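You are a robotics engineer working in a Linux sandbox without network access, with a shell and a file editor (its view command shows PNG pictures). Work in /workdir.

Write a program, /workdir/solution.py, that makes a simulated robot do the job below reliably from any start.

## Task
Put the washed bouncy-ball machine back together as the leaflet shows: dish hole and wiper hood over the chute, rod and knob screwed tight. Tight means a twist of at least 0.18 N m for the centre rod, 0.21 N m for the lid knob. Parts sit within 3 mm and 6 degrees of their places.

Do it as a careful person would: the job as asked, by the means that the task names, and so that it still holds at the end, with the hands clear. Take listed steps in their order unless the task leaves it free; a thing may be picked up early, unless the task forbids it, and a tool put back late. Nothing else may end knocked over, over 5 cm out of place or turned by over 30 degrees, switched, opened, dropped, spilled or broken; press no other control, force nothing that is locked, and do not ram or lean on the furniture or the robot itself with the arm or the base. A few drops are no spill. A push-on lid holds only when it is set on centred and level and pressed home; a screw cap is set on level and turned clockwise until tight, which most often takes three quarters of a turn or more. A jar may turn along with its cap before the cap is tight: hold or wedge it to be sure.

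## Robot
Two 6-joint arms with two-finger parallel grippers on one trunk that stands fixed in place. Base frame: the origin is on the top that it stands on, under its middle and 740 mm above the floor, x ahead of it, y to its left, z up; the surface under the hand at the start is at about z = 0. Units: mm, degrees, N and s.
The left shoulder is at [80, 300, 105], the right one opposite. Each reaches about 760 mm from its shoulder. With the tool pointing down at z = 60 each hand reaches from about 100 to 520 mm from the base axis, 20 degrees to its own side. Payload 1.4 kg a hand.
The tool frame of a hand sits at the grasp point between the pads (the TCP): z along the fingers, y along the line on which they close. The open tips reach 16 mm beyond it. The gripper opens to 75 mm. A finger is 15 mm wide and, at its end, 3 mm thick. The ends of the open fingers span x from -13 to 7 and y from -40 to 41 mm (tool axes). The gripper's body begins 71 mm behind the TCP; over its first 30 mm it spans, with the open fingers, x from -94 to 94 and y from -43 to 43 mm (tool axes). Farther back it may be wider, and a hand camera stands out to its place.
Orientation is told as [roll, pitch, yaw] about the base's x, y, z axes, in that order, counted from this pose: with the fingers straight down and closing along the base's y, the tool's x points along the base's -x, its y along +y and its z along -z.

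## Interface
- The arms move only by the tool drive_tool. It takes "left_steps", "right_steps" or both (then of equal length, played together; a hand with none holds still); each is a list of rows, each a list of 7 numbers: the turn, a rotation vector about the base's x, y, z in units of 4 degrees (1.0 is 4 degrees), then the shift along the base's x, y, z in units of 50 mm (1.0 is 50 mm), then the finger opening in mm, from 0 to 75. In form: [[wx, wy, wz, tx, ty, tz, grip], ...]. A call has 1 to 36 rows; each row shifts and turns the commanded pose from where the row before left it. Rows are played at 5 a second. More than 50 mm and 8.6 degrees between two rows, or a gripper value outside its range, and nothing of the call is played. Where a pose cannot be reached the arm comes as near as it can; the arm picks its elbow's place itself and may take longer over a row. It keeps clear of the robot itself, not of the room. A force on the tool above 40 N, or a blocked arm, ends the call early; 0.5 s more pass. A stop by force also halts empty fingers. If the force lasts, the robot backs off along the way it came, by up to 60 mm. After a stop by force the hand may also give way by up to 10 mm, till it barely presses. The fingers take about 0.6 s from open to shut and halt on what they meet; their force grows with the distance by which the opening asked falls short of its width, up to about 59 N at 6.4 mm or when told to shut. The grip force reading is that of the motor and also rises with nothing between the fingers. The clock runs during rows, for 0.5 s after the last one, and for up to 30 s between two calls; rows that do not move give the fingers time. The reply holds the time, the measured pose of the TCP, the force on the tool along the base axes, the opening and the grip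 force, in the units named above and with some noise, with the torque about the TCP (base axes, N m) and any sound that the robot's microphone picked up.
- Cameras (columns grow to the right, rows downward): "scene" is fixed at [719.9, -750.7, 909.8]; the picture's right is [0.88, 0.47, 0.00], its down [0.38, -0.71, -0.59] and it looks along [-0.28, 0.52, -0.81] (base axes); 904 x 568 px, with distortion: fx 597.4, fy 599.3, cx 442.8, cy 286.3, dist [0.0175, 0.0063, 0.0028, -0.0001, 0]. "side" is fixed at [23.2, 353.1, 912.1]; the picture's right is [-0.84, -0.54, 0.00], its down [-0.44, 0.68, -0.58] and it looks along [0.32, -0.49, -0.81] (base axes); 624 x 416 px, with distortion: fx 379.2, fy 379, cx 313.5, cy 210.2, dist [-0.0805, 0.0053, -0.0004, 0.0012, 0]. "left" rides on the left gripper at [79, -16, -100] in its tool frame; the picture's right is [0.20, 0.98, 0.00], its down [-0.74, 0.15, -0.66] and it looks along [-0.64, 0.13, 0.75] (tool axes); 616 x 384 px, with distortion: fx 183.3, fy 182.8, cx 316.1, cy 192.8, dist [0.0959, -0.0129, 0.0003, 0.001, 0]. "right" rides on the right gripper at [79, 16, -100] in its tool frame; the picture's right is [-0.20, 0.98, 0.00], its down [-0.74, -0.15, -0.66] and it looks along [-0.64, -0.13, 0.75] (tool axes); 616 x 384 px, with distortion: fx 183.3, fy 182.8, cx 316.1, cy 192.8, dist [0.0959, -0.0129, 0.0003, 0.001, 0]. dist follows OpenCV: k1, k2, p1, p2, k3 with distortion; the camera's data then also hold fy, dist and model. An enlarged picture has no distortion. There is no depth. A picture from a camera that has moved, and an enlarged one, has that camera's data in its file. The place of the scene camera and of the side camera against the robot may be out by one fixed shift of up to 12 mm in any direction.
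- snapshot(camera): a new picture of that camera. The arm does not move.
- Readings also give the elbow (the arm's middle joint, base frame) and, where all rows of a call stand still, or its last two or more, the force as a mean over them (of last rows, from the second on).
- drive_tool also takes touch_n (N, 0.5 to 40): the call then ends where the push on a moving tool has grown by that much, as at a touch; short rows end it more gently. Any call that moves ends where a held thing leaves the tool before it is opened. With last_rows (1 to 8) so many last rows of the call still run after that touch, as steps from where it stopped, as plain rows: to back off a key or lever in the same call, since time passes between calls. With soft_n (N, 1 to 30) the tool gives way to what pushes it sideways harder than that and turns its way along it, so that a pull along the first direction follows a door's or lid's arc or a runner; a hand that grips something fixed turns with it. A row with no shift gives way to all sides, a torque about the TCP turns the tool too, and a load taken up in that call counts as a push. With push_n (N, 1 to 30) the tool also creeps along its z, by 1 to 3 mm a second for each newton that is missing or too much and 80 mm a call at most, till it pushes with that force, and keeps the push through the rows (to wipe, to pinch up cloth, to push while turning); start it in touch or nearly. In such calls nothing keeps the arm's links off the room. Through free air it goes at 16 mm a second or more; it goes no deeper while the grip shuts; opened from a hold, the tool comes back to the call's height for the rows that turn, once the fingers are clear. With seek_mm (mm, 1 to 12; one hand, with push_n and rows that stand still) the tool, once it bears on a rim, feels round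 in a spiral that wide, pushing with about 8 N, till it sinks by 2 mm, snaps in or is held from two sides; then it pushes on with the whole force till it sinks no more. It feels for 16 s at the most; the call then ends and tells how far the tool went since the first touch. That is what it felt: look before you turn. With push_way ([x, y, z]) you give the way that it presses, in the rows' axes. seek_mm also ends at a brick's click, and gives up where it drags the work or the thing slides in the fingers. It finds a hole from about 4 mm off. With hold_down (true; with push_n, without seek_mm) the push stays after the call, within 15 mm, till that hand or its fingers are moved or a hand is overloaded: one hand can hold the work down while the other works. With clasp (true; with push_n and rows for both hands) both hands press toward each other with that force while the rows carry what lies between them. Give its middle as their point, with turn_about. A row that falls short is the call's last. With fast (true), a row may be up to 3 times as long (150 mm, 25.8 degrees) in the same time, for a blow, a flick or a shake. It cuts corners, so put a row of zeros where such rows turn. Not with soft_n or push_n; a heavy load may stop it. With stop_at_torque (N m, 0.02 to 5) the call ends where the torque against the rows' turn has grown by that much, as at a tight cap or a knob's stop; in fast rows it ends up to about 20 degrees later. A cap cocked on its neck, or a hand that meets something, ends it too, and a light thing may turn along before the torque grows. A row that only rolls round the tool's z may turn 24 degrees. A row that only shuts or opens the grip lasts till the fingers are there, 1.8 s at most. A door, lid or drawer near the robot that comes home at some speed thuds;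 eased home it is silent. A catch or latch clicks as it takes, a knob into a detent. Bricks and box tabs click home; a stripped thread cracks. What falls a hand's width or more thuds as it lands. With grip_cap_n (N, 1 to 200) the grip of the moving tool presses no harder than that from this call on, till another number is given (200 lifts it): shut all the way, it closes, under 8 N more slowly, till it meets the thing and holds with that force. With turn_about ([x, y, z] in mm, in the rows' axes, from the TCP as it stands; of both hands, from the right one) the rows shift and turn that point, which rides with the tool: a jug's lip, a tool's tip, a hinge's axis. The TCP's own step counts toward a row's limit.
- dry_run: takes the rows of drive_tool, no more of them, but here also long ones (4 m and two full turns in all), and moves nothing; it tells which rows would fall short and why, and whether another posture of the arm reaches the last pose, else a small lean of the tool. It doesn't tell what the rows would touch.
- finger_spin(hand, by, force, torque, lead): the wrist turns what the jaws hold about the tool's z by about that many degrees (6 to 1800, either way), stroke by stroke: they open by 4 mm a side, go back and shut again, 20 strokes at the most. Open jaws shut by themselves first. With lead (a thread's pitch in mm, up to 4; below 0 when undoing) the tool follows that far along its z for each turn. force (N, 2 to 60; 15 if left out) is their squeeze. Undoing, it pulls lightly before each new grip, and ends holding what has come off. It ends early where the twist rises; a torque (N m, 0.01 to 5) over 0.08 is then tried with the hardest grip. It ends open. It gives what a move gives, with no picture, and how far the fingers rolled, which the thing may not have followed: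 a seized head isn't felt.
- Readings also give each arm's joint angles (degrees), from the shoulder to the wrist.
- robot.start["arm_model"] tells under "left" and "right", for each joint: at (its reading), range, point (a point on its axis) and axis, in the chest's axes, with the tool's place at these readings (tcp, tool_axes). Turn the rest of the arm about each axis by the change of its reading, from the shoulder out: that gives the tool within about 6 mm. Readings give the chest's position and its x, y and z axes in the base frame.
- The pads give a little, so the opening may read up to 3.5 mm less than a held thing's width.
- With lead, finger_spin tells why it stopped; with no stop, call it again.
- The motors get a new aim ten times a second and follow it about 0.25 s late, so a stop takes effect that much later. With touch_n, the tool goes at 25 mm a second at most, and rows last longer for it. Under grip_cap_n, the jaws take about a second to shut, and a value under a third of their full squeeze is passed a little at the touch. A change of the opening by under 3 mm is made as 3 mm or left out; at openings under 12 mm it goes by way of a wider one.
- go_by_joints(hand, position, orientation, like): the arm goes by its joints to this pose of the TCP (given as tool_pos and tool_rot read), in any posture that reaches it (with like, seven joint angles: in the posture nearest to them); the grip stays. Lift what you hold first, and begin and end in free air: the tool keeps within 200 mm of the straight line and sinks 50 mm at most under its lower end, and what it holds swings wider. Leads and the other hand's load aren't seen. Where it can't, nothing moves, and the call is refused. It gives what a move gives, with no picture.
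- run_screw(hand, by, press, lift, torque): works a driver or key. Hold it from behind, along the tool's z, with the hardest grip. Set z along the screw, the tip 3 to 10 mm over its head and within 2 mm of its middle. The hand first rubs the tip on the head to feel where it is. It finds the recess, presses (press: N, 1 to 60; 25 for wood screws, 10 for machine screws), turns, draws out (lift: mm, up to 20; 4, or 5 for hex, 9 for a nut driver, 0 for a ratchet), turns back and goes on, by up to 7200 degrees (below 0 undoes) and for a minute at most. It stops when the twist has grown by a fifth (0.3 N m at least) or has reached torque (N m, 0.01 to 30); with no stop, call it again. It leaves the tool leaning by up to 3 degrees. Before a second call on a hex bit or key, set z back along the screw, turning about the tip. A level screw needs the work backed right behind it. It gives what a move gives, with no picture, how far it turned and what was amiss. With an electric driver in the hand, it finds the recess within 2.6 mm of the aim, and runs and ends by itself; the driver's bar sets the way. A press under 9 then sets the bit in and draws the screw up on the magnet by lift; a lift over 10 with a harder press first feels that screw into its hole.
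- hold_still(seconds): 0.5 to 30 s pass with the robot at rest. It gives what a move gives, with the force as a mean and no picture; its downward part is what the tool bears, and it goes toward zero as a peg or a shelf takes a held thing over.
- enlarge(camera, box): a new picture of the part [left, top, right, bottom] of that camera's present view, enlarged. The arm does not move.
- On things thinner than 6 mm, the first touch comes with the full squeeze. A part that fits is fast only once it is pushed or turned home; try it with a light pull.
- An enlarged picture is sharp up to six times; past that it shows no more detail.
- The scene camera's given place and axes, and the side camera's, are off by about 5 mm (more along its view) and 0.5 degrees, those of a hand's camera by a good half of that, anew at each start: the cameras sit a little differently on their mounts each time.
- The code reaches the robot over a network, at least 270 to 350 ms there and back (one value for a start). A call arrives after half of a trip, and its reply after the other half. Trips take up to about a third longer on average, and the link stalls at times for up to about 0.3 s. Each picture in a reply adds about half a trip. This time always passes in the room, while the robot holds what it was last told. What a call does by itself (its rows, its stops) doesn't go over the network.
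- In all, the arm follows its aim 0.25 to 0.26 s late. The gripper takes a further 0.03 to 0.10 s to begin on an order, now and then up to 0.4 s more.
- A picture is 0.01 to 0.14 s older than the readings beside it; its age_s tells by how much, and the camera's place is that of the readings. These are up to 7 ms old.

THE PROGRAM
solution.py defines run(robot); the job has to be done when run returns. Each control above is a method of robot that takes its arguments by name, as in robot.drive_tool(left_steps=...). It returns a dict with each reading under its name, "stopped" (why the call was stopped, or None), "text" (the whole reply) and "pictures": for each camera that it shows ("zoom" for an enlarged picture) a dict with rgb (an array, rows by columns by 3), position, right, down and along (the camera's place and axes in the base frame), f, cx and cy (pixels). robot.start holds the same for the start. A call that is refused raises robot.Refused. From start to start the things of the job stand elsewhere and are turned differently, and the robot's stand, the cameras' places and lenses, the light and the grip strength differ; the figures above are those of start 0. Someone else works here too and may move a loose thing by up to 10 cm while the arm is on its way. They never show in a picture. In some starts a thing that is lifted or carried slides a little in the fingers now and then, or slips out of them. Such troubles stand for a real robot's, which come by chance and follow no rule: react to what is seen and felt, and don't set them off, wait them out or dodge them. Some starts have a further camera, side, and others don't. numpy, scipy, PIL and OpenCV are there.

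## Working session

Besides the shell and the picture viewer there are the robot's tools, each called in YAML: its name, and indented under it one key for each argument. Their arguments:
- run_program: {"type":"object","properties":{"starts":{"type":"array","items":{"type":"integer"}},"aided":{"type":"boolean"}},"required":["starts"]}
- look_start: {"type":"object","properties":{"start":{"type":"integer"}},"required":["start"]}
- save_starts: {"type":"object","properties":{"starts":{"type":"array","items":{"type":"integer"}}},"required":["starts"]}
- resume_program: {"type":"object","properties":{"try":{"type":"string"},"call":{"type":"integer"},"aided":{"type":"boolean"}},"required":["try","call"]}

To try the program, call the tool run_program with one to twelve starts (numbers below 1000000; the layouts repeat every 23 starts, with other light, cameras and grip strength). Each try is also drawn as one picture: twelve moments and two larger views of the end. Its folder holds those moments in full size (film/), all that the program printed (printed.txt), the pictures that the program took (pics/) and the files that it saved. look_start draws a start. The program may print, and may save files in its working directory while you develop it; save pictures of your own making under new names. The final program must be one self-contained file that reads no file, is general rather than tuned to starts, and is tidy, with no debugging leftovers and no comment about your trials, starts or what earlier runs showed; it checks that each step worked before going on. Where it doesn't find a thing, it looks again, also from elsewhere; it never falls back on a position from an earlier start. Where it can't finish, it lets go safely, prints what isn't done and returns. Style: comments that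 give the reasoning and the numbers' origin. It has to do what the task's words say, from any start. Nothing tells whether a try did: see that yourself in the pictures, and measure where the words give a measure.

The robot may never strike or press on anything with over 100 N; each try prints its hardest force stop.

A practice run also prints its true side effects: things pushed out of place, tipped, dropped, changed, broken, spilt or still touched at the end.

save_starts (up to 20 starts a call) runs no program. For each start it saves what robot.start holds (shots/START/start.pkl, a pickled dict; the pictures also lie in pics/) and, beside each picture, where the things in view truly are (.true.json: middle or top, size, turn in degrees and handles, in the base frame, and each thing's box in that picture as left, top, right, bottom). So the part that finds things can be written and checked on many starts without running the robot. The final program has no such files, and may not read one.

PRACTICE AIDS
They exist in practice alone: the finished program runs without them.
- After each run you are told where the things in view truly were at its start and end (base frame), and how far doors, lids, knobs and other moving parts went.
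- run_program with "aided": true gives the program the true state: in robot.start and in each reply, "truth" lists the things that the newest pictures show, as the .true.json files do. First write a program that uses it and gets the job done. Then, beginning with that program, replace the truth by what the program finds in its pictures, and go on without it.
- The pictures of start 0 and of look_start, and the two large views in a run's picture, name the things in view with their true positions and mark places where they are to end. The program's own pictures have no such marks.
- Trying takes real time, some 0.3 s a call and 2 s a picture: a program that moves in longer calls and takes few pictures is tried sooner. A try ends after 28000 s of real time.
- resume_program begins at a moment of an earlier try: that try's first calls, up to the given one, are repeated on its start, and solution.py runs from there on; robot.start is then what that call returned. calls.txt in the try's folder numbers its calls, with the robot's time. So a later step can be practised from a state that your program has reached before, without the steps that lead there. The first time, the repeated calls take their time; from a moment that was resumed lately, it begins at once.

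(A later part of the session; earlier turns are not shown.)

```bash
cd /workdir; cat src/k_job.py
```

```text
# ---------------------------------------------------------------- the job

DETOUR = 4  # setting a part down on the way counts as much as a few awkward grasps
HOP = 7  # mm; a short step sticks in the joints' friction, but a hop and a slow descent don't
EASY = 22  # what all the carries cost at the least


class Stuck(Trouble):
    """There is no way to do a step from where things stand."""


class Job(Finder):
    def __init__(self, robot):
        super().__init__(robot)
        self.shunned = {}  # extra cost of grasps that have failed
        self.tight = []  # the screws that are done
        self.turned = {name: 0.0 for name, part in PARTS.items() if part.tight}  # degrees by which the hand has turned each screw
        self.rehearsed = None  # where the foot stood when it was last found good enough

    # ---- planning

    def stand(self, part, T, things, **way):
        space = functools.lru_cache(None)(lambda side, opening: Space(self.belief.linkage(side), things, opening))
        return Stand(part, T, {side: self.belief.linkage(side) for side in SIDES}, space, **way)

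    def seat_stand(self, part, foot, things):
        return self.stand(part, foot @ part.seat, things, lift=part.over, sweep=FIRST_TURN if part.tight else 0, opening="loose")

    def lift_for(self, part):
        """How far a part has to go straight up from where it is to come free."""
        at = self.belief.pose(part.name, "foot")[:3, 3] - part.seat[:3, 3]
        top = part.over - at[2] if norm(at[:2]) < 40 else LIFT - apply(self.belief.pose(part.name), part.shape.corners)[:, 2].min()
        return max(top, 5.0)

    def grasp_costs(self, part):
        return {side: np.array([g.cost + self.shunned.get((part.name, side, i), 0) for i, g in enumerate(part.grasps)])
                for side in SIDES}

    def take_off(self, part, things):
        """Where a part stands (None if it is in the hand), and what each grasp has cost once it is lifted."""
        own = self.grasp_costs(part)
        if self.held:
            return None, {side: np.where((np.arange(len(own[side])) == self.held.g) & self.holds(side), own[side], np.inf)
                          for side in SIDES}
        here = self.stand(part, self.belief.pose(part.name), things, lift=self.lift_for(part))
        return here, {side: own[side] + cost for side, cost in here.costs().items()}

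    def plan(self, part):
        """The next carry: to the seat, or first to a spot on the table from where that is easier."""
        things = self.things([part.name])
        here, before = self.take_off(part, things)
        seat = self.seat_stand(part, self.belief.pose("foot"), things)
        best, end = seat.choose(before), seat
        limit = best[0] - DETOUR if best else np.inf
        if limit > 0:
            own, ways = self.grasp_costs(part), []
            after = {side: own[side] + cost for side, cost in seat.costs().items()}
            for cost, T in self.free_spots(part, things):
                spot = self.stand(part, T, things)
                bound = sum(min((c[side] + spot.least(side)).min() for side in SIDES) for c in (before, after))
                ways.append((cost + bound, cost, spot))
            for bound, cost, spot in sorted(ways, key=first)[:120]:
                if bound >= limit - 0.3:
                    break
                there = spot.choose(before, limit - cost)
                onward = there and spot.choose(after, limit - cost - there[0])
                if onward:
                    limit = cost + there[0] + onward[0]
                    best, end = (limit + DETOUR, *there[1:]), spot
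        if best is None:
            raise Stuck("no grasp reaches both the %s and its seat" % part.name)
        return Leg(part, *best, here and here.place(*best[1:]), end.place(*best[1:]), None if end is seat else end.T)

    def to_come(self):
        return [part for part in PARTS.values() if part.name not in self.machine]

    def rehearse(self, foot, limit=np.inf):
        """What the carries to come would cost with the foot at that pose, played through on a copy up to a limit."""
        twin, total = copy.copy(self), 0.0
        twin.belief, twin.machine, twin.held = self.belief.copy(), list(self.machine), None
        twin.belief.value["foot"] = foot
        for part in self.to_come():
            try:
                total += 0 if lies(twin.belief.pose(part.name)) else twin.plan(part).cost
            except Stuck:
                total += 100
            if total > limit:
                break
            twin.belief.add(part.name, raised(part.seat, -part.thread), np.eye(6), "foot")
            twin.machine.append(part.name)
        return total

    def plan_foot(self):
        """A carry of the foot to where its seats are much easier to reach, or None."""
        part, limit = PARTS["foot"], self.rehearse(self.belief.pose("foot")) - 3 * DETOUR
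        if limit < EASY:
            return None
        things, ways, best = self.things(self.machine), [], None
        here, before = self.take_off(part, self.things(["foot"]))
        for cost, T in self.free_spots(part, things):
            spot = self.stand(part, T, things)
            there = spot.choose(before)
            if there:
                cost += there[0] + norm(T[:3, 3] - here.T[:3, 3]) / 100
                # The seats beside the post and the highest one are the hard ones.
                for hard in (PARTS["globe"], PARTS["chute"], PARTS["mechanism"]):
                    way = self.seat_stand(hard, T, {**things, "foot": (part.shape, T, 0)}).choose(self.grasp_costs(hard))
                    cost += way[0] if way else 30
                ways.append((cost, Leg(part, *there, here.place(*there[1:]), spot.place(*there[1:]), T)))
        level = lambda leg: Space(self.belief.linkage(leg.side), things, leg.grasp.width,
                                  load=(part.shape, inv(leg.grasp.T))).level_way(here.T, leg.spot) is not None
        for leg in itertools.islice(filter(level, (leg for _, leg in sorted(ways, key=first))), 6):
            cost = leg.cost + self.rehearse(leg.spot, limit - leg.cost)
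            if cost < limit:
                limit, best = cost, leg
        return best

    def plan_screw(self, part):
        """The grip for turning a screw, and the longest stroke that it allows. On a thin shaft the pads would slip."""
        thick = np.array([g.width > 20 for g in part.grasps])
        own = {side: np.where(thick, cost, np.inf) for side, cost in self.grasp_costs(part).items()}
        T, ways = raised(self.belief.pose("foot") @ part.seat, -part.thread), []
        for sweep in (120, 90, 65, 45, 30):
            stand = self.stand(part, T, self.things([part.name]), lift=part.thread + HOP, sweep=sweep)
            best = stand.choose(own)
            if best:
                ways.append((best[0] + 200 / sweep, Leg(part, *best, stand.place(*best[1:]), sweep=sweep)))
        if not ways:
            raise Stuck("no grip can turn the " + part.name)
        return min(ways, key=first)[1]

    def plan_spot(self, part, stance, onward=None):
        """The easiest carry to a free spot in that stance, where one of the onward grasps must be possible; or None."""
        things, best = self.things(self.group(part.name)), None
        here, before = self.take_off(part, things)
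        for cost, T in self.free_spots(part, things, stance):
            spot, cost = self.stand(part, T, things), cost + norm((T - self.belief.pose(part.name))[:2, 3]) / 200
            there = spot.choose(before, best.cost - cost if best else np.inf)
            cost += (spot.choose(onward) or [np.inf])[0] if there and onward else 0
            if there and cost + there[0] < (best.cost if best else np.inf):
                best = Leg(part, cost + there[0], *there[1:], here and here.place(*there[1:]), spot.place(*there[1:]), T)
        return best

    def plan_aside(self):
        """The easiest way to set down what is in the hand."""
        for stance in stances(self.held.name):
            leg = self.plan_spot(self.held.part, stance)
            if leg:
                return leg
        raise Stuck("no room to set down the " + self.held.name)

    def plan_raising(self, part):
        """A part that has fallen over is stood up; where no hand can tilt it so, it is first laid another way round."""
        T = self.belief.pose(part.name)
        steep = np.array([0 if 20 <= g.lean <= 60 else np.inf for g in part.grasps])
        leg = self.plan_spot(part, np.eye(4)) or self.plan_spot(
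            part, shifted(T, -middle_of(part.name, T)), {side: own + steep for side, own in self.grasp_costs(part).items()})
        if leg is None:
            raise Stuck("no grasp can stand the %s up" % part.name)
        return leg

    def next_leg(self):
        """What to do next, in the leaflet's order; None when all is done."""
        if self.held and self.held.name == "foot":
            return self.plan_aside()
        foot = self.belief.pose("foot")
        # With the body on it, the machine is too heavy for a hand.
        if not self.held and "body" not in self.machine and (self.rehearsed is None or norm(twist_to(self.rehearsed, foot)) > 20):
            leg = self.plan_foot()
            if leg:
                return leg
            self.rehearsed = foot
        for part in PARTS.values():
            if part.name not in self.machine:
                try:
                    return self.plan_raising(part) if not self.held and lies(self.belief.pose(part.name)) else self.plan(part)
                except Stuck:
                    if not self.held:
                        raise
                    return self.plan_aside()
            if part.tight and part.name not in self.tight:
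                return self.plan_screw(part)
        return None

    def free_spots(self, part, things, stance=np.eye(4)):
        """(cost, pose) of places to set a part down: between where things stood, so surely on the table."""
        grid = np.stack(np.meshgrid(np.arange(-12, 700, 12), np.arange(-588, 589, 12), [10.0]), -1)
        room = 80 - self.table.distance(grid)
        for shape, T, pad in {**FIXTURES, **things}.values():
            room = np.minimum(room, Hull(apply(T, shape.corners) * [1, 1, 100] - 100 * UP).distance(grid) - pad)
        corners = apply(stance, part.shape.corners)
        rim = corners[ConvexHull(corners[:, :2]).vertices]
        rim = np.vstack([rim + t * (np.roll(rim, 1, 0) - rim) for t in np.arange(0, 1, 4 / max(len(rim) * 0.5, 16))])
        within_reach = (np.abs(grid - [340, 0, 0]) < [222, 450, 20]).all(-1)
        X, spots = grid[within_reach & (self.table.distance(grid) < 0) & (room > -corners[:, :2].min(0).max())] * [1, 1, 0], []
        for yaw in range(0, whole_turn(part.name, stance), 30) if len(X) else ():
            under = (X[:, None] + np.vstack([[0, 0, 0], apply(flat(0, 0, 0, yaw), rim)]) - grid[0, 0, 0])[..., :2] / 12
            gap = cv2.remap(np.float32(room[..., 0]), np.float32(under), None, cv2.INTER_LINEAR).min(1)
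            while gap.max() > 8:
                i = gap.argmax()
                spots.append((max(0, 30 - gap[i]) / 15, flat(*X[i], yaw) @ stance))
                gap[np.linalg.norm(X - X[i], axis=1) < 60] = 0
        return spots

    # ---- picking up and setting down

    def line_up(self, side, goal, look, within, slack=2):
        """Looks and corrects till the tool is at goal(), within that many mm and degrees, and slack more in height."""
        for attempt in range(6):
            look()
            miss = twist_to(self.belief.pose(side), goal())
            if max(norm(miss[:3]), norm(miss[3:5]), abs(miss[5]) - slack) < within + 0.35 * attempt:
                return
            self.glide(side, raised(goal(), HOP), goal(), pace=4)
        raise Trouble("the %s hand can't be lined up" % side)

    def pick(self, leg):
        part, name, side, grasp = leg.part, leg.name, leg.side, leg.grasp
        tool = lambda share: raised(self.belief.pose(name) @ leg.take @ grasp.off(share), share * headroom(self.belief.pose(name)))

        def look():
            view = self.photo(side, self.around([name], side))
            if self.see(view, [name])[name] is False or self.misjudged(view, name):
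                raise Trouble("the %s doesn't stand as it seemed to" % name)

        self.grip[side] = grasp.wide
        self.approach(side, lambda: tool(1), name)
        self.line_up(side, lambda: tool(1), look, 2.0)
        self.glide(side, tool(0), pace=5)
        self.line_up(side, lambda: tool(0), look, 1.6)
        self.set_grip(side, 0)
        if not grasp.width - 4.5 < self.width(side) < grasp.width + 2.5:
            self.set_grip(side, grasp.wide)
            raise Trouble("missed the " + name)
        self.held, way, lift = leg, [self.belief.pose(side)], self.lift_for(part)
        self.belief.add(name, inv(grasp.T), np.diag(np.square([1.5, 2.5, 2.5, 1.5, 0.6, 1.5])), side)
        # A part that was pushed right up to one of the robot's pillars is drawn clear of it first.
        for _, T, _ in FIXTURES.values():
            X = (apply(self.belief.pose(name), part.shape.pts) - T[:3, 3]) * [1, 1, 0]
            short = PILLAR + 6 - np.linalg.norm(X, axis=1).min()
            if short > 0:
                way.append(shifted(way[0], short * unit(X.mean(0)) + 3 * UP))
        self.glide(side, *way, raised(way[-1], lift))
        self.look(side, [name])

    def let_go(self, opening):
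        """Hands the part's weight over to what it stands on, so that the hand doesn't spring up, and opens."""
        side, self.held = self.held.side, None
        self.glide(side, self.belief.pose(side), free=False)
        self.set_grip(side, opening)

    def withdraw(self, leg):
        self.glide(leg.side, self.belief.pose(leg.side) @ inv(leg.grasp.T) @ leg.grasp.off(1), pace=6)

    def put_down(self, leg):
        name, side = leg.name, leg.side
        tool = lambda h: raised(leg.spot, h) @ leg.put @ inv(self.belief.value[name])
        # The foot is so heavy that it would swing in the fingers if it were tilted on the way.
        level = self.space(side, self.width(side)).level_way(self.belief.pose(name), leg.spot) if name == "foot" else None
        if level is None:
            self.approach(side, lambda: tool(LIFT), None)
        elif self.move(side, [level]):
            raise Trouble("the %s hand was stopped with the foot" % side)
        self.look(side, [name])
        self.glide(side, tool(LIFT), tool(14))
        self.lower(leg, tool, 14, -12)
        T = twisted(leg.spot @ leg.put, twist_to(leg.spot @ leg.put, self.belief.pose(name)) * [0, 0, 1, 1, 1, 0])
        self.let_go(leg.grasp.wide)
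        self.belief.add(name, T, spread(0.03, 3, 5, 0.1) + ROCKING * lies(T))
        self.withdraw(leg)
        self.look(side, self.group(name))

    # ---- putting in

    def height(self, leg, tool):
        """How far the held part is above where tool(0) would put it."""
        part = self.belief.value[leg.name]
        return ((self.belief.pose(leg.side) - tool(0)) @ part)[2, 3]

    def lower(self, leg, tool, start, end):
        """Goes down in short steps, since a soft wrist slides off what it is pressed on. Tells if it got there."""
        for h in np.linspace(start, end, int(np.ceil((start - end) / 4.5)) + 1)[1:]:
            self.move(leg.side, [self.joints(leg.side, np.array([tool(h + 2), tool(h)]))], free=False)
            if self.height(leg, tool) > h + 5:
                return False
        return True

    def sway(self, leg, T, radius, sink):
        """Circles round the tool pose T, pressing straight down just so hard that a free part would sink that far."""
        side, part = leg.side, self.belief.value[leg.name]
        q = self.joints(side, T)
        soft = ((self.aim_for(side, q) - self.aim_for(side, q, 1.0)) @ part)[2, 3]
        t = np.arange(1, 25) / 24
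        size, a = np.sin(np.pi * t), 6 * np.pi * t
        way = [twisted(T, s * np.array([0, 0, 1.5 * np.sin(0.6 * b), radius * np.cos(b), radius * np.sin(b), 0]), (T @ part)[:3, 3])
               for s, b in zip(size, a)]
        self.move(side, [[q, q], self.joints(side, np.array(way))], free=False, press=min(sink / soft, leg.part.weight + 4))

    def watch(self, leg, h, slip):
        """A look at the held part and the machine, either of which may have slipped by about that much."""
        belief, name = self.belief, leg.name
        belief.blur(name, spread(slip, slip, 0.7 * slip, 0.7 * slip))
        belief.blur("foot", spread(0.05, slip, slip, 0.05))
        seat = belief.pose("foot") @ leg.part.seat
        X = np.vstack([self.around([name], leg.side), apply(seat, leg.part.shape.corners),
                       *(seat[:3, 3] + d for d in np.vstack([np.eye(3), -np.eye(3)]) * 45)])
        there = self.look(leg.side, [name] + self.machine, X)
        if there["foot"] is False or there[name] is False:
            raise Trouble("lost sight of the " + (name if there["foot"] else "machine"))

    def insert(self, leg):
        part, name, side = leg.part, leg.name, leg.side
        aside = np.zeros(3)
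        seat = lambda h: self.belief.pose("foot") @ shifted(part.seat, aside + UP * h) @ leg.put
        tool = lambda h: seat(h) @ inv(self.belief.value[name])
        self.approach(side, lambda: tool(part.over), "foot")
        self.watch(leg, part.over, 1.0)
        self.glide(side, tool(part.over))
        # The look may be a millimetre out each time, so further attempts aim a little to each side.
        for aside[:2] in (0, 0), (0, 0), (1.3, 0), (0, 1.3), (-1.3, 0), (0, -1.3):
            h = part.gates[0] + 5
            self.glide(side, tool(h + HOP), tool(h), pace=6)
            self.line_up(side, lambda: tool(h), lambda: self.watch(leg, h, 0.3), 0.7)
            for goal in [gate + 5 for gate in part.gates[1:]] + [-3]:
                while not self.lower(leg, tool, h, goal) and self.height(leg, tool) > 2:
                    h = self.height(leg, tool)
                    self.sway(leg, tool(h), 4.5, 7)
                    if self.height(leg, tool) > h - 2:
                        break
                    h = self.height(leg, tool)
                h = self.height(leg, tool)
                if h > goal + 6:
                    break
                if goal < 0:
                    self.sway(leg, tool(max(h, 0)), 1.5, 14)
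                self.watch(leg, h, 0.6)
            if self.seated(part):
                return
            self.glide(side, raised(self.belief.pose(side), 6), tool(part.gates[0] + 14), pace=5, free=False)
            self.watch(leg, h, 1.5)
        raise Trouble("the %s doesn't go in" % name)

    def swing(self, side, T, axis, start, end, **options):
        """Turns the tool pose T clockwise about an upright axis, from one angle to the other."""
        angles = start + (end - start) * ease(int(abs(end - start) / 4) + 3)
        return self.move(side, [self.joints(side, np.array([twisted(T, np.r_[-a * UP, 0, 0, 0], axis) for a in angles]))],
                         free=False, **options)

    def release(self, leg):
        part, name, side = leg.part, leg.name, leg.side
        if part.tight:
            self.swing(side, self.belief.pose(side), self.belief.pose(name)[:3, 3], 0, FIRST_TURN, press=part.weight + 1)
            self.turned[name] = FIRST_TURN
        self.belief.attach(name, "foot")
        self.let_go(leg.grasp.loose)
        self.belief.blur(name, spread(1.2, 1.5, 0.8, 1))
        self.machine.append(name)
        self.withdraw(leg)
        self.rise(side, name)
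        for camera in self.cameras(side):
            view = self.photo(camera, self.around(self.machine, camera))
            if self.see(view, self.machine)[name]:
                if name == "wheel":
                    self.check_roll(view, name)
                if self.seated(part):
                    return
        self.machine.remove(name)
        self.belief.attach(name, None)
        raise Trouble("the %s didn't stay in its place" % name)

    def check_roll(self, view, name):
        """A round part may have rolled in the fingers unseen, which only its holes tell."""
        fits = []
        for yaw in range(-45, 46, 15):
            guess = self.belief.copy()
            guess.value[name] = guess.value[name] @ flat(0, 0, 0, yaw)
            guess.blur(name, spread(0.1, 6, 0.1, 0.1))
            trial, scores, _ = self.judge(guess, view, self.machine)
            fits.append((scores.get(name, 0) + 0.04 * (yaw == 0), trial))
        self.belief = max(fits, key=first)[1]

    def seated(self, part):
        """Is it within the task's 3 mm and 6 degrees? Sideways the look is rough, but a part can only
        be down this far inside its guides, and they leave it less than 2 mm of play."""
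        T = self.belief.pose(part.name, "foot")
        miss = (T - part.seat)[:3, 3]
        return (norm(miss[:2]) < 5 and abs(miss[2]) < 2.2 and tilt_of(T) < 3.5
                and (part.fold == ROUND or abs(wrap(yaw_of(T), 360 / part.fold)) < 4.5))

    # ---- screwing

    def stroke(self, side, T, axis, sweep, step, idle=0.0):
        """Turns clockwise from T in steps. The twist (N m) after each, less what the joints' friction reads."""
        marks, width, twists = np.linspace(0, sweep, -(-sweep // step) + 1), self.width(side), []
        for start, end in zip(marks, marks[1:]):
            # From about 0.7 N m on, the whole machine would turn on the table.
            stopped = self.swing(side, T, axis, start, end, stop_at_torque=0.6)
            if stopped:
                # After a stop the arm has let up, so the reading tells nothing.
                return twists + [0.6] * 4 * ("torque" in stopped)
            wrench = self.wrench(side)
            twists.append(wrench[2] + np.cross(T[:3, 3] - axis, wrench[3:])[2] / 1000 - idle)
            # Pads that slide round a tight screw walk off it by and by.
            if self.width(side) < width - 1.2 or sum(np.array(twists) > 0.1) >= 4:
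                break
        return twists

    def swing_back(self, side, T, axis):
        """Takes the open hand back round the axis to T, by a hop, since it would sag on a level way."""
        angle = yaw_of(self.belief.pose(side) @ inv(T))
        way = [twisted(T, np.r_[UP * angle * (1 - t), UP * HOP * min(1, 3 * t)], axis) for t in ease(int(abs(angle) / 4) + 3)]
        down = [raised(T, HOP * (1 - t)) for t in ease(5)]
        if self.move(side, [self.joints(side, np.array(poses)) for poses in (way, down)]):
            raise Trouble("the %s hand was stopped beside the screw" % side)

    def tighten(self, leg):
        """Turns a screw down with the hardest grip, till it stands and the pads slide round it."""
        part, name, side, grasp, sweep = leg.part, leg.name, leg.side, leg.grasp, leg.sweep
        left = lambda: max(self.belief.value[name][2, 3] - part.seat[2, 3] + part.thread, 0)
        axis = lambda: apply(self.belief.pose("foot"), [*self.belief.value[name][:2, 3], part.seat[2, 3] - part.thread + left()])
        upright = self.belief.pose("foot")[:3, :3]
        tool = lambda share=0: pose(upright, axis()) @ leg.take @ grasp.off(share)

        def look():
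            # The screw goes down, and it shakes the parts under it in their play.
            self.belief.blur(name, spread(0.05, 0, 0.05, 0.4))
            for under in self.machine[-3:-1]:
                self.belief.blur(under, spread(0.15, 0.3, 0.25, 0.1))
            self.belief.blur("foot", spread(0.02, 0.5, 0.3, 0.02))
            if self.look(side, self.machine, axis() + 70 * np.vstack([np.eye(3), -np.eye(3)]))["foot"] is False:
                raise Trouble("lost sight of the machine")

        self.grip[side] = grasp.wide
        self.approach(side, lambda: tool(1), "foot")
        self.line_up(side, lambda: tool(1), look, 2.0)
        self.glide(side, tool(), pace=5)
        self.line_up(side, tool, look, 1.5, slack=0)
        idle, twists = np.mean(self.stroke(side, tool(), axis(), sweep, 15) or 0), []
        if abs(idle) > 0.2:
            raise Trouble("the open %s hand can't turn freely round the %s" % (side, name))
        for _ in range(0, int(360 * (part.thread / PITCH + 5)), min(sweep, 60)):
            self.swing_back(side, tool(), axis())
            self.line_up(side, tool, look, 1.5, slack=0)
            self.set_grip(side, 0)
            if abs(self.width(side) - grasp.width) > 4:
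                raise Trouble("missed the " + name)
            # In the thread's last turn the twist is read more often.
            last = self.turned[name] > 360 * (part.thread / PITCH - 1) or left() < 0.5
            twists += self.stroke(side, tool(), axis(), sweep, 15 if last else 60, idle)
            self.turned[name] += yaw_of(tool() @ inv(self.belief.pose(side)))
            self.set_grip(side, grasp.wide)
            # The readings scatter, and at rest they fall short of the twist in the move; a free run reads 0.04.
            recent = np.sort(twists[-16:])
            if (self.turned[name] > 360 * (part.thread / PITCH + 0.5) and len(recent) == 16
                    and recent[3] > 0.6 * part.tight and recent[-3] > part.tight):
                print("The %s holds a twist of %.2f N m." % (name, recent[-3]))
                self.tight.append(name)
                self.swing_back(side, tool(), axis())
                return self.withdraw(leg)
        raise Trouble("the %s doesn't get tight" % name)

    # ---- the steps, and what to do after a mishap

    def back_out(self, leg):
        """Takes the hand, with its load if it still has one, away from what it was working on."""
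        name, side = leg.name, leg.side
        if self.held and self.width(side) < max(0.7, leg.grasp.width - 5):
            self.held = None
            self.forget(name)
        if self.held:
            self.glide(side, raised(self.belief.pose(side), self.lift_for(leg.part)), pace=5, free=False)
        else:
            if self.grip[side] == 0:
                self.set_grip(side, leg.grasp.loose)
            if self.space(side, self.grip[side]).gap(self.belief.q[side]) < 15:
                self.withdraw(leg)

    def fell_in(self, side, part):
        """A part that was lost right over its seat may lie in it or on its rim. Tells if it does."""
        name, T = part.name, self.belief.pose(part.name, "foot")
        for camera in self.cameras(side) if norm((T - part.seat)[:2, 3]) < 25 else []:
            view, fits = self.photo(camera, self.around(self.machine, camera) + UP * part.shape.high[2] / 2), []
            for h in (0, *part.gates):
                guess = self.placed(name, np.eye(4))
                guess.add(name, flat(*part.seat[:2, 3], part.seat[2, 3] + h, yaw_of(T)), spread(3, 4, 3, 3), "foot")
                trial, scores, _ = self.judge(guess, view, self.machine + [name])
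                fits.append((scores.get(name, 0), trial))
            score, belief = max(fits, key=first)
            if score > FOUND + 0.1:  # the seat's own edges may pass for some of the part's
                self.belief = belief
                if self.seated(part):
                    self.machine.append(name)
                else:
                    belief.attach(name, None)
                return True
        return False

    def recover(self, leg):
        name, side = leg.name, leg.side
        self.shunned[name, side, leg.g] = self.shunned.get((name, side, leg.g), 0) + 2
        for step in (lambda: self.back_out(leg), lambda: self.rise(side)):
            with contextlib.suppress(Trouble):
                step()
        if self.held:
            self.jolt(self.belief, name, 2)
            self.look(side, [name])
        elif name not in self.machine and not (name in self.belief.shapes and self.confirm(side, name)):
            if not self.fell_in(side, leg.part):
                self.find(side, name)
        if "foot" not in self.belief.shapes or self.belief.parent["foot"] is None and self.confirm(side, "foot") is False:
            self.find(side, "foot")

    def carry_out(self, leg):
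        self.park(SIDES[leg.side == "left"])
        if leg.sweep:
            return self.tighten(leg)
        if not self.held:
            self.pick(leg)
        self.held = leg
        if leg.spot is not None:
            return self.put_down(leg)
        self.insert(leg)
        self.release(leg)

    def assemble(self):
        mishaps = dict.fromkeys(PARTS, 0)
        for leg in iter(self.next_leg, None):
            try:
                self.carry_out(leg)
                mishaps[leg.name] += 0.5  # so that setting down and picking up can't go on for ever
            except Moved:
                mishaps[leg.name] += 0.5
            except Trouble:
                mishaps[leg.name] += 1
                self.recover(leg)
            if mishaps[leg.name] > 10:
                raise Trouble("the %s doesn't get to its place" % leg.name)

    def clear_off(self):
        """Sets down what is still in the hand, and takes both hands away."""
        for _ in range(3):
            with contextlib.suppress(Trouble):
                if self.held:
                    self.carry_out(self.plan_aside())
        for side in SIDES:
            with contextlib.suppress(Trouble):
                self.park(side)


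def run(robot):
    job = Job(robot)
    try:
        job.survey()
        job.assemble()
    except Trouble as trouble:
        print("Stopped:", trouble)
    job.clear_off()
    undone = [part.name for part in PARTS.values() if part.name not in (job.tight if part.tight else job.machine)]
    print("Not done: " + ", ".join(undone) if undone else "The machine is together, with rod and knob tight.")
```

```bash
cd /workdir; cat src/jj_find.py
```

```text
# ---------------------------------------------------------------- finding things

# Colours as ranges of log(red / green), log(blue / green) and log brightness, each counted from the
# table's in the same camera, which takes out its colour cast. Measured on known parts in many pictures.
RED, STEEL = ((0.45, 3), (-0.25, 0.2), (-3, 1)), ((-0.06, 0.19), (-0.05, 0.2), (-0.95, 1))
TABLE = ((-0.04, 0.04), (-0.04, 0.04), (-0.3, 0.3))
COLOURS = {  # in the order of the search: the plain ones first, which then hide no others
    "wheel": ((-3, -0.2), (0.35, 3), (-3, 1)),
    "jar": ((0.1, 0.5), (-4, -1.15), (-1.5, 1)),
    "leaflet": ((0.1, 0.2), (0.015, 0.11), (-0.12, 1)),
    "body": RED, "lid": RED,
    "foot": ((0.04, 0.2), (0.03, 0.2), (-2, -0.55)),
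    "dish": ((0.1, 0.22), (-0.08, 0.05), (-0.4, 1)),
    "wiper": ((0.47, 1.1), (-3, -0.3), (-3, 1)),
    "cup": ((-3, -0.2), (-3, -0.15), (-3, -0.3)),
    "knob": ((0.13, 0.44), (-1.15, -0.35), (-1.1, 0)),
    "globe": ((-0.12, -0.02), (0.03, 0.15), (-0.45, 0.05)),
    "mechanism": STEEL, "chute": STEEL, "rod": STEEL,
}
FOUND = 0.5  # share of edges that a thing must show when nothing else says that it is there
LOOKS = ((-65, 40), (-25, -60), (-55, 80), (0, 80), (30, -80), (55, 40))  # first and last joint: they cover the table
UNSURE = spread(0.03, 30, 100, 0.1)  # upright on the table, but anywhere
ROCKING = spread(1.5, 0, 0, 1)  # how a part lies on its side is known less well
SIDE_FACES = {  # normals of those faces of a part's hull on which it can lie firmly; the flat parts have none
    "cup": [(0, 1, 0), (1, 0, 0)], "chute": [(1, 0, 0), (-1, 0, 0), (0, 1, 0)],
    "body": [(1, 0, 0), (-1, 0, 0), (0, 1, 0), (0, -1, 0)], "mechanism": [(0, 1, 0), (0, -0.85, -0.52), (0, -0.85, 0.52)],
    "wiper": [(0.97, 0.23, 0.13), (-0.97, 0.23, 0.13)], "rod": [(1, 0, 0.08)], "globe": [(1, 0, 0)], "knob": [(1, 0, 0)],
}


@functools.lru_cache(None)
def core(name):
    """Points inside the coloured part of a thing; of the jar that is the lid alone."""
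    shape = SHAPES[name]
    X = np.random.default_rng(0).uniform(shape.low, shape.high, (12000, 3))
    return X[(shape.distance(X) < 0) & (X[:, 2] > (110 if name == "jar" else 0))][:50]


@functools.lru_cache(None)
def stances(name):
    """The ways in which a part may stand after a fall: upright, or on one of its broad sides."""
    turns = [turn(unit(np.cross(UP, down)) * np.degrees(np.arccos(-down[2]))) for down in SIDE_FACES.get(name, ())]
    return [np.eye(4)] + [pose(R, -R @ SHAPES[name].middle * [1, 1, 0] - UP * (SHAPES[name].corners @ R[2]).min()) for R in turns]


def middle_of(name, T):
    return apply(T, SHAPES[name].middle) * [1, 1, 0]


def lies(T):
    return tilt_of(T) > 20


def whole_turn(name, T):
    """Degrees after which a thing that stands like this looks the same again."""
    return 360 if lies(T) else 360 // (PARTS[name].fold if name in PARTS else ROUND if name == "jar" else 1)


def spun(name, T, yaw):
    return twisted(T, np.r_[UP * yaw, 0, 0, 0], middle_of(name, T))


def first(items):
    return items[0]


def sample(field, uv):
    flat_uv = uv.reshape(-1, uv.shape[-2], 2).astype(np.float32)
    values = [cv2.remap(field, flat_uv[i:i + 30000], None, cv2.INTER_NEAREST) for i in range(0, len(flat_uv), 30000)]
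    return np.vstack(values).reshape(uv.shape[:-1])


class Finder(Scout):
    def __init__(self, robot):
        super().__init__(robot)
        self.green = {}  # for each camera: how many pixels of table it was taken from, and the table's colour
        self.lead = {}  # for each part: by how much its way round has fitted better than any other
        self.upset = set()  # the parts that have been lost, and so may have fallen over

    def tints(self, view):
        """Each pixel's colour, counted from the table's, and which pixels the robot leaves free."""
        level = np.log(view.smooth - 13)
        tints = np.dstack([level[..., 0] - level[..., 1], level[..., 2] - level[..., 1], level.mean(-1)])
        uv = np.stack(np.meshgrid(*[np.arange(2, n, 4) for n in view.size]), -1)
        X = view.on_level(uv, 0)
        free = ~behind_balls(X.reshape(-1, 3), view.T[:3, 3], view.arms + [0, 0, 0, 3]).reshape(X.shape[:2])
        # Right before the robot, nearly all that is greenish is table.
        some = tints[2::4, 2::4]
        green = some[free & (np.abs(X[..., :2] - [330, 0]) < [200, 330]).all(-1) & (np.abs(some[..., :2].sum(-1) + 0.3) < 0.12)]
        if len(green) > self.green.get(view.camera, (30,))[0]:
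            self.green[view.camera] = len(green), np.median(green, 0)
        free = cv2.resize(free.astype(np.uint8), tuple(view.size), interpolation=cv2.INTER_NEAREST)
        return tints - self.green.get(view.camera, (0, np.inf))[1], free

    def colour_maps(self, view, group):
        """What each pixel says for being inside a thing, and for being just outside it; 0 where it is hidden."""
        tints, free = self.tints(view)
        for name, shape in self.belief.shapes.items():
            for solid in shape.solids * (name not in group):
                uv, depth = view.project(apply(self.belief.pose(name), solid.tris.reshape(-1, 3)))
                if depth.min() > 5:
                    hull = cv2.convexHull(np.round(uv).astype(np.int32))
                    cv2.polylines(cv2.fillConvexPoly(free, hull, 0), [hull], True, 0, 3)
        within = lambda ranges: cv2.inRange(tints, *zip(*np.array(ranges, float).tolist())) > 0
        table = within(TABLE)
        mine = np.any([within(COLOURS[n]) for n in group], 0) & ~table
        if group == ["leaflet"]:  # its print counts as paper
            paper = mine.astype(np.uint8) * free
            for outline in cv2.findContours(paper, cv2.RETR_EXTERNAL, cv2.CHAIN_APPROX_SIMPLE)[0]:
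                cv2.fillConvexPoly(paper, cv2.convexHull(outline), 1)
            mine = (paper > 0) & ~table
        return np.float32(free * (2.0 * mine - 1)), np.float32(free * (1.0 * table - mine))

    def likely_places(self, view, name, stance=np.eye(4)):
        """(score, pose) of places on the table where a picture shows a thing's colour in its outline, and table round it."""
        group = self.group(name)
        inside, outside = self.colour_maps(view, group)
        inner = np.vstack([apply(self.belief.pose(n, name) if n != name else stance, core(n)) for n in group])[::len(group)]
        corners = apply(stance, self.envelope(name))
        corners = corners[::len(corners) // 48 + 1]
        step = np.clip(np.ptp(corners[:, :2], axis=0).max() / 12, 4, 20)
        P = np.stack(np.meshgrid(np.arange(-100, 900, step), np.arange(-800, 800, step), [0.0]), -1).reshape(-1, 3)
        P = P[self.table.distance(P) < SHIFT + 20]
        for shape, T, _ in FIXTURES.values():
            P = P[shape.distance(P - T[:3, 3] + 10 * UP) > -5]
        P = P[(sample(inside, view.project(P[:, None] + inner[:12] * [0.3, 0.3, 1])[0]) > 0).mean(1) > 0.15, None]
        if len(P) == 0:
            return []
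        ways, scores = unit(ring(4, 0)[0][:, :2]), []
        yaws = range(0, whole_turn(name, stance), 30 if step < 20 else 15)
        for yaw in yaws:
            uv, depth = view.project(P + apply(flat(0, 0, 0, yaw), corners))
            rim = np.take_along_axis(uv, np.einsum("nik,jk->nji", uv, ways).argmax(-1)[..., None], 1)
            rim += ways * (2 + 1.2 * step * view.f / depth.mean(1))[:, None, None]
            rim = np.concatenate([rim, (rim + np.roll(rim, 1, 1)) / 2], 1)
            within = sample(inside, view.project(P + apply(flat(0, 0, 0, yaw), inner))[0])
            beside = sample(outside, rim).mean(1)
            # The leaflet faces the robot; other tables have leaflets too, but they are not green.
            facing = unit(P[:, 0]) @ flat(0, 0, 0, yaw)[:3, 1] > 0.3 if name == "leaflet" else True
            scores.append((within.mean(1) + beside) * (beside > 0.05) * facing)
        scores, places = np.array(scores), []
        while scores.max() > 0.3 and len(places) < 3:
            k, i = np.unravel_index(scores.argmax(), scores.shape)
            places.append((scores[k, i], flat(*P[i, 0], yaws[k]) @ stance))
            scores[:, np.linalg.norm(P[:, 0] - P[i, 0], axis=1) < 30 + 6 * step] = 0
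        return places

    def placed(self, name, T):
        belief = self.belief.copy()
        belief.add(name, T, UNSURE + ROCKING * lies(T))
        belief.shapes[name] = SHAPES[name]
        return belief

    def try_out(self, view, name, guess):
        """The score and the belief after fitting a thing afresh from a guess."""
        belief = self.placed(name, guess)
        # A guess tells in which direction the thing lies from the camera, but hardly how far off.
        ray = guess[:3, 3] - belief.pose(view.camera)[:3, 3]
        cov = spread(5, 5, 2, 2) + block_diag(np.zeros((3, 3)), 0.01 * np.outer(ray, ray))
        belief.learn(Tie(name, view.camera, belief.pose(name, view.camera), cov))
        trial, scores, _ = self.judge(belief, view, self.group(name))
        # A few edges fit anywhere, so a good part of the thing has to be in sight.
        return scores.get(name, 0) * min(1, trial.in_view(view, self.group(name)) / 0.6), trial

    def quarters(self, view, name, T):
        """Fits of a part at T and turned by quarters; some show their way round only by a hole or a slot."""
        yaws = range(0, whole_turn(name, T) if name in PARTS else 1, 90)
        return [self.try_out(view, name, spun(name, T, yaw)) for yaw in yaws]

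    def identify(self, view, name, T):
        """Tries a thing every way round near T. The best fit: its score and its belief."""
        reach = 12 + 0.15 * SHAPES[name].radius
        grid = np.linspace(-reach, reach, 21)
        shifts, guesses = np.stack(np.meshgrid(grid, grid, [0.0]), -1).reshape(-1, 1, 3), []
        for yaw in range(0, whole_turn(name, T), 15) if name != "leaflet" else range(-12, 13, 3):
            guess = spun(name, T, yaw)
            X, normal = self.placed(name, guess).lines(view, self.group(name))
            if len(X) > 20:
                px = view.f / np.median(view.project(X)[1])
                scores = view.agreement(X + shifts, normal, max(reach / 10, 0.035 * SHAPES[name].radius) * px)
                guesses.append((-scores.max(), yaw, shifted(guess, shifts[scores.argmax(), 0])))
        fits = {}
        for _, yaw, guess in sorted(guesses, key=lambda guess: guess[:2]):
            if len(fits) < 3 and all(abs(wrap(yaw - other, whole_turn(name, T))) > 25 for other in fits):
                fits[yaw] = self.try_out(view, name, guess)
        best = max(fits.values(), key=first, default=(0, None))
        return max([best] + self.quarters(view, name, best[1].pose(name)), key=first) if best[0] > 0.35 else best

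    def every_stance(self, view, name, middle):
        return [self.identify(view, name, shifted(T, middle - middle_of(name, T))) for T in stances(name)]

    def overview(self, camera, missing):
        """A camera's whole view. The things that are known tell how it truly stands; the plainest go first."""
        whole = self.photo(camera)
        known = sorted(set(self.loose()) - set(missing), key=lambda n: (
            -self.belief.in_view(whole, [n]) * min(SHAPES[n].radius, 70) * (n in PARTS and n != "globe"), n))
        self.see(whole, [n for name in known for n in self.group(name)])
        return whole

    def close_up(self, camera, name, *poses):
        """A picture that holds a thing in any of these poses, and if it is turned round or a little off."""
        middle, X = middle_of(name, poses[0]), np.vstack([apply(T, self.envelope(name)) for T in poses])
        rim = middle + ring(np.hypot(*(X - middle)[:, :2].T).max() + 12 + 0.15 * SHAPES[name].radius, 0)[0]
        return self.photo(camera, np.vstack([rim, rim + UP * X[:, 2].max()]))

    def spot(self, camera, names):
        """Looks for these things with one camera. Returns those that it didn't find."""
        whole, missing = self.overview(camera, names), list(names)
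        for name in names:
            for _, T in self.likely_places(self.masked(whole), name) if name in missing else []:
                view = self.close_up(camera, name, T)
                # Parts of one colour are told apart by their edges.
                score, belief, best = max(((*self.identify(self.masked(view), n, T), n)
                                           for n in missing if COLOURS[n] == COLOURS[name]), key=first)
                if score > FOUND + 0.18 * (best == "leaflet"):  # its long edges fit even when it is slid along them
                    self.belief, self.lead[best] = belief, 0.0
                    missing.remove(best)
                if name not in missing:
                    break
        return missing

    def vantages(self, side=None):
        """Yields the cameras as they stand, and again each time that a free arm has gone to another look."""
        yield from self.cameras(side)
        for count, look in enumerate(LOOKS):
            for side, mate in (SIDES, SIDES[::-1]):
                with contextlib.suppress(Trouble):
                    if not self.holds(side):
                        if not self.holds(mate):
                            self.park(mate)
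                        self.rise(side)
                        self.travel(side, folded(side, *look, PEERING), wary=True)
                        yield from self.cameras(side)[:3 if count < 2 else 1]

    def survey(self):
        """Finds everything. The first looks are taken anyway, since they teach how each arm is bent."""
        self.wake()
        for side in SIDES:
            self.look(side, [side])
        missing, looks = list(COLOURS), 0
        for camera in self.vantages():
            looks += camera in SIDES
            if missing or camera in SIDES:
                missing = self.spot(camera, missing)
            if not missing and looks >= 4:
                break
        lost = [name for name in missing if name in PARTS]
        if lost:
            raise Trouble("can't find the " + ", ".join(lost))
        self.note_table()

    def seek(self, camera, name, hints):
        """The best fit of a lost part in one camera, where its colour shows or at the points hinted at."""
        whole, tried, fits = self.masked(self.overview(camera, [name])), [], [(0, None)]
        places = sorted((place for T in stances(name) for place in self.likely_places(whole, name, T)), key=first, reverse=True)
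        middles = [middle_of(name, T) for _, T in places]
        for middle in middles[:1] + [X for X in hints if whole.shows(whole.project(X + 20 * UP)[0])] + middles[1:]:
            if len(tried) < 4 and max(fits, key=first)[0] < SURE and all(norm(middle - X) > 15 for X in tried):
                tried.append(middle)
                view = self.close_up(camera, name, *(shifted(T, middle - middle_of(name, T)) for T in stances(name)))
                fits += self.every_stance(view, name, middle)
        return max(fits, key=first)

    def find(self, side, name):
        """Looks till the evidence for one place is enough: one good fit, two fair ones, or one where the part was last."""
        clues = [(0.15 * (name in self.belief.shapes), middle_of(name, self.belief.pose(name)))]
        self.upset.add(name)
        for camera in self.vantages(side):
            score, belief = self.seek(camera, name, [X for _, X in clues])
            if score > FOUND:
                clues.append((score - SEEN, middle_of(name, belief.pose(name))))
                if sum(weight for weight, X in clues if norm(X - clues[-1][1]) < 20) > 0.22:
                    self.belief, self.lead[name] = belief, 0.0
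                    return
        raise Trouble("can't find the " + name)

    def confirm(self, side, name):
        """Is the thing where it is thought to be? Asks one camera after the other."""
        group = self.group(name)
        for camera in self.cameras(side):
            if self.in_sight(camera, name) > 0.35:
                view = self.photo(camera, self.around(group, camera))
                there = self.see(view, group)[group[0]]
                if there:
                    self.misjudged(view, name)
                if there is not None:
                    return there
        return None

    def misjudged(self, view, name):
        """Keeps count of how much better a part fits as it is than another way round. If it doesn't, turns it and tells."""
        T = self.belief.pose(name)
        if self.lead.get(name, 1) > 0.1 or len(self.group(name)) > 1:
            return False
        fits = self.quarters(view, name, T)
        if name in self.upset:
            fits += [fit for fit in self.every_stance(view, name, middle_of(name, T))
                     if fit[0] and (PARTS[name].turns[:, :3, :3] @ fit[1].pose(name)[2, :3] @ T[2, :3]).max() < 0.98]
        score, belief = max(fits[1:], key=first, default=(0, None))
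        self.lead[name] += fits[0][0] - score
        if self.lead[name] > -0.005:
            return False
        self.belief, self.lead[name] = belief, -self.lead[name]
        return True

    def look_round(self, side, name, near):
        """Checks a thing and those near a point, and finds again what isn't there. Moved, if any is elsewhere."""
        names = [n for n in self.loose() if n in PARTS and (n == name or norm((self.belief.pose(n)[:3, 3] - near)[:2]) < 330)]
        before = {n: self.belief.pose(n) for n in names}
        doubtful = [n for n in names if n == name and self.confirm(side, n) is False]
        if not doubtful and set(names) - {name}:
            there = self.see(self.photo(side), [n for n in names for n in self.group(n)], keep=False)
            doubtful = [n for n in names if n != name and there[n] is False and self.confirm(side, n) is False]
        for n in doubtful:
            self.find(side, n)
        for n in names:
            moved = twist_to(before[n], self.belief.pose(n))
            if norm(moved[3:]) > 12 or norm(moved[:2 + (whole_turn(n, before[n]) > 15)]) > 10:
                raise Moved(n)

    def approach(self, side, goal, name):
        """Crosses high over the table, makes sure that nothing has moved, and only then goes down."""
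        target = self.belief.pose(name)[:3, 3] if name else goal()[:3, 3] * [1, 1, 0]
        lookout = self.above(side, goal(), target)
        self.rise(side)
        if lookout is not None:
            self.travel(side, lookout, wary=True)
        self.look_round(side, name, target)
        self.park(SIDES[side == "left"])
        self.travel(side, self.joints(side, goal()))
```

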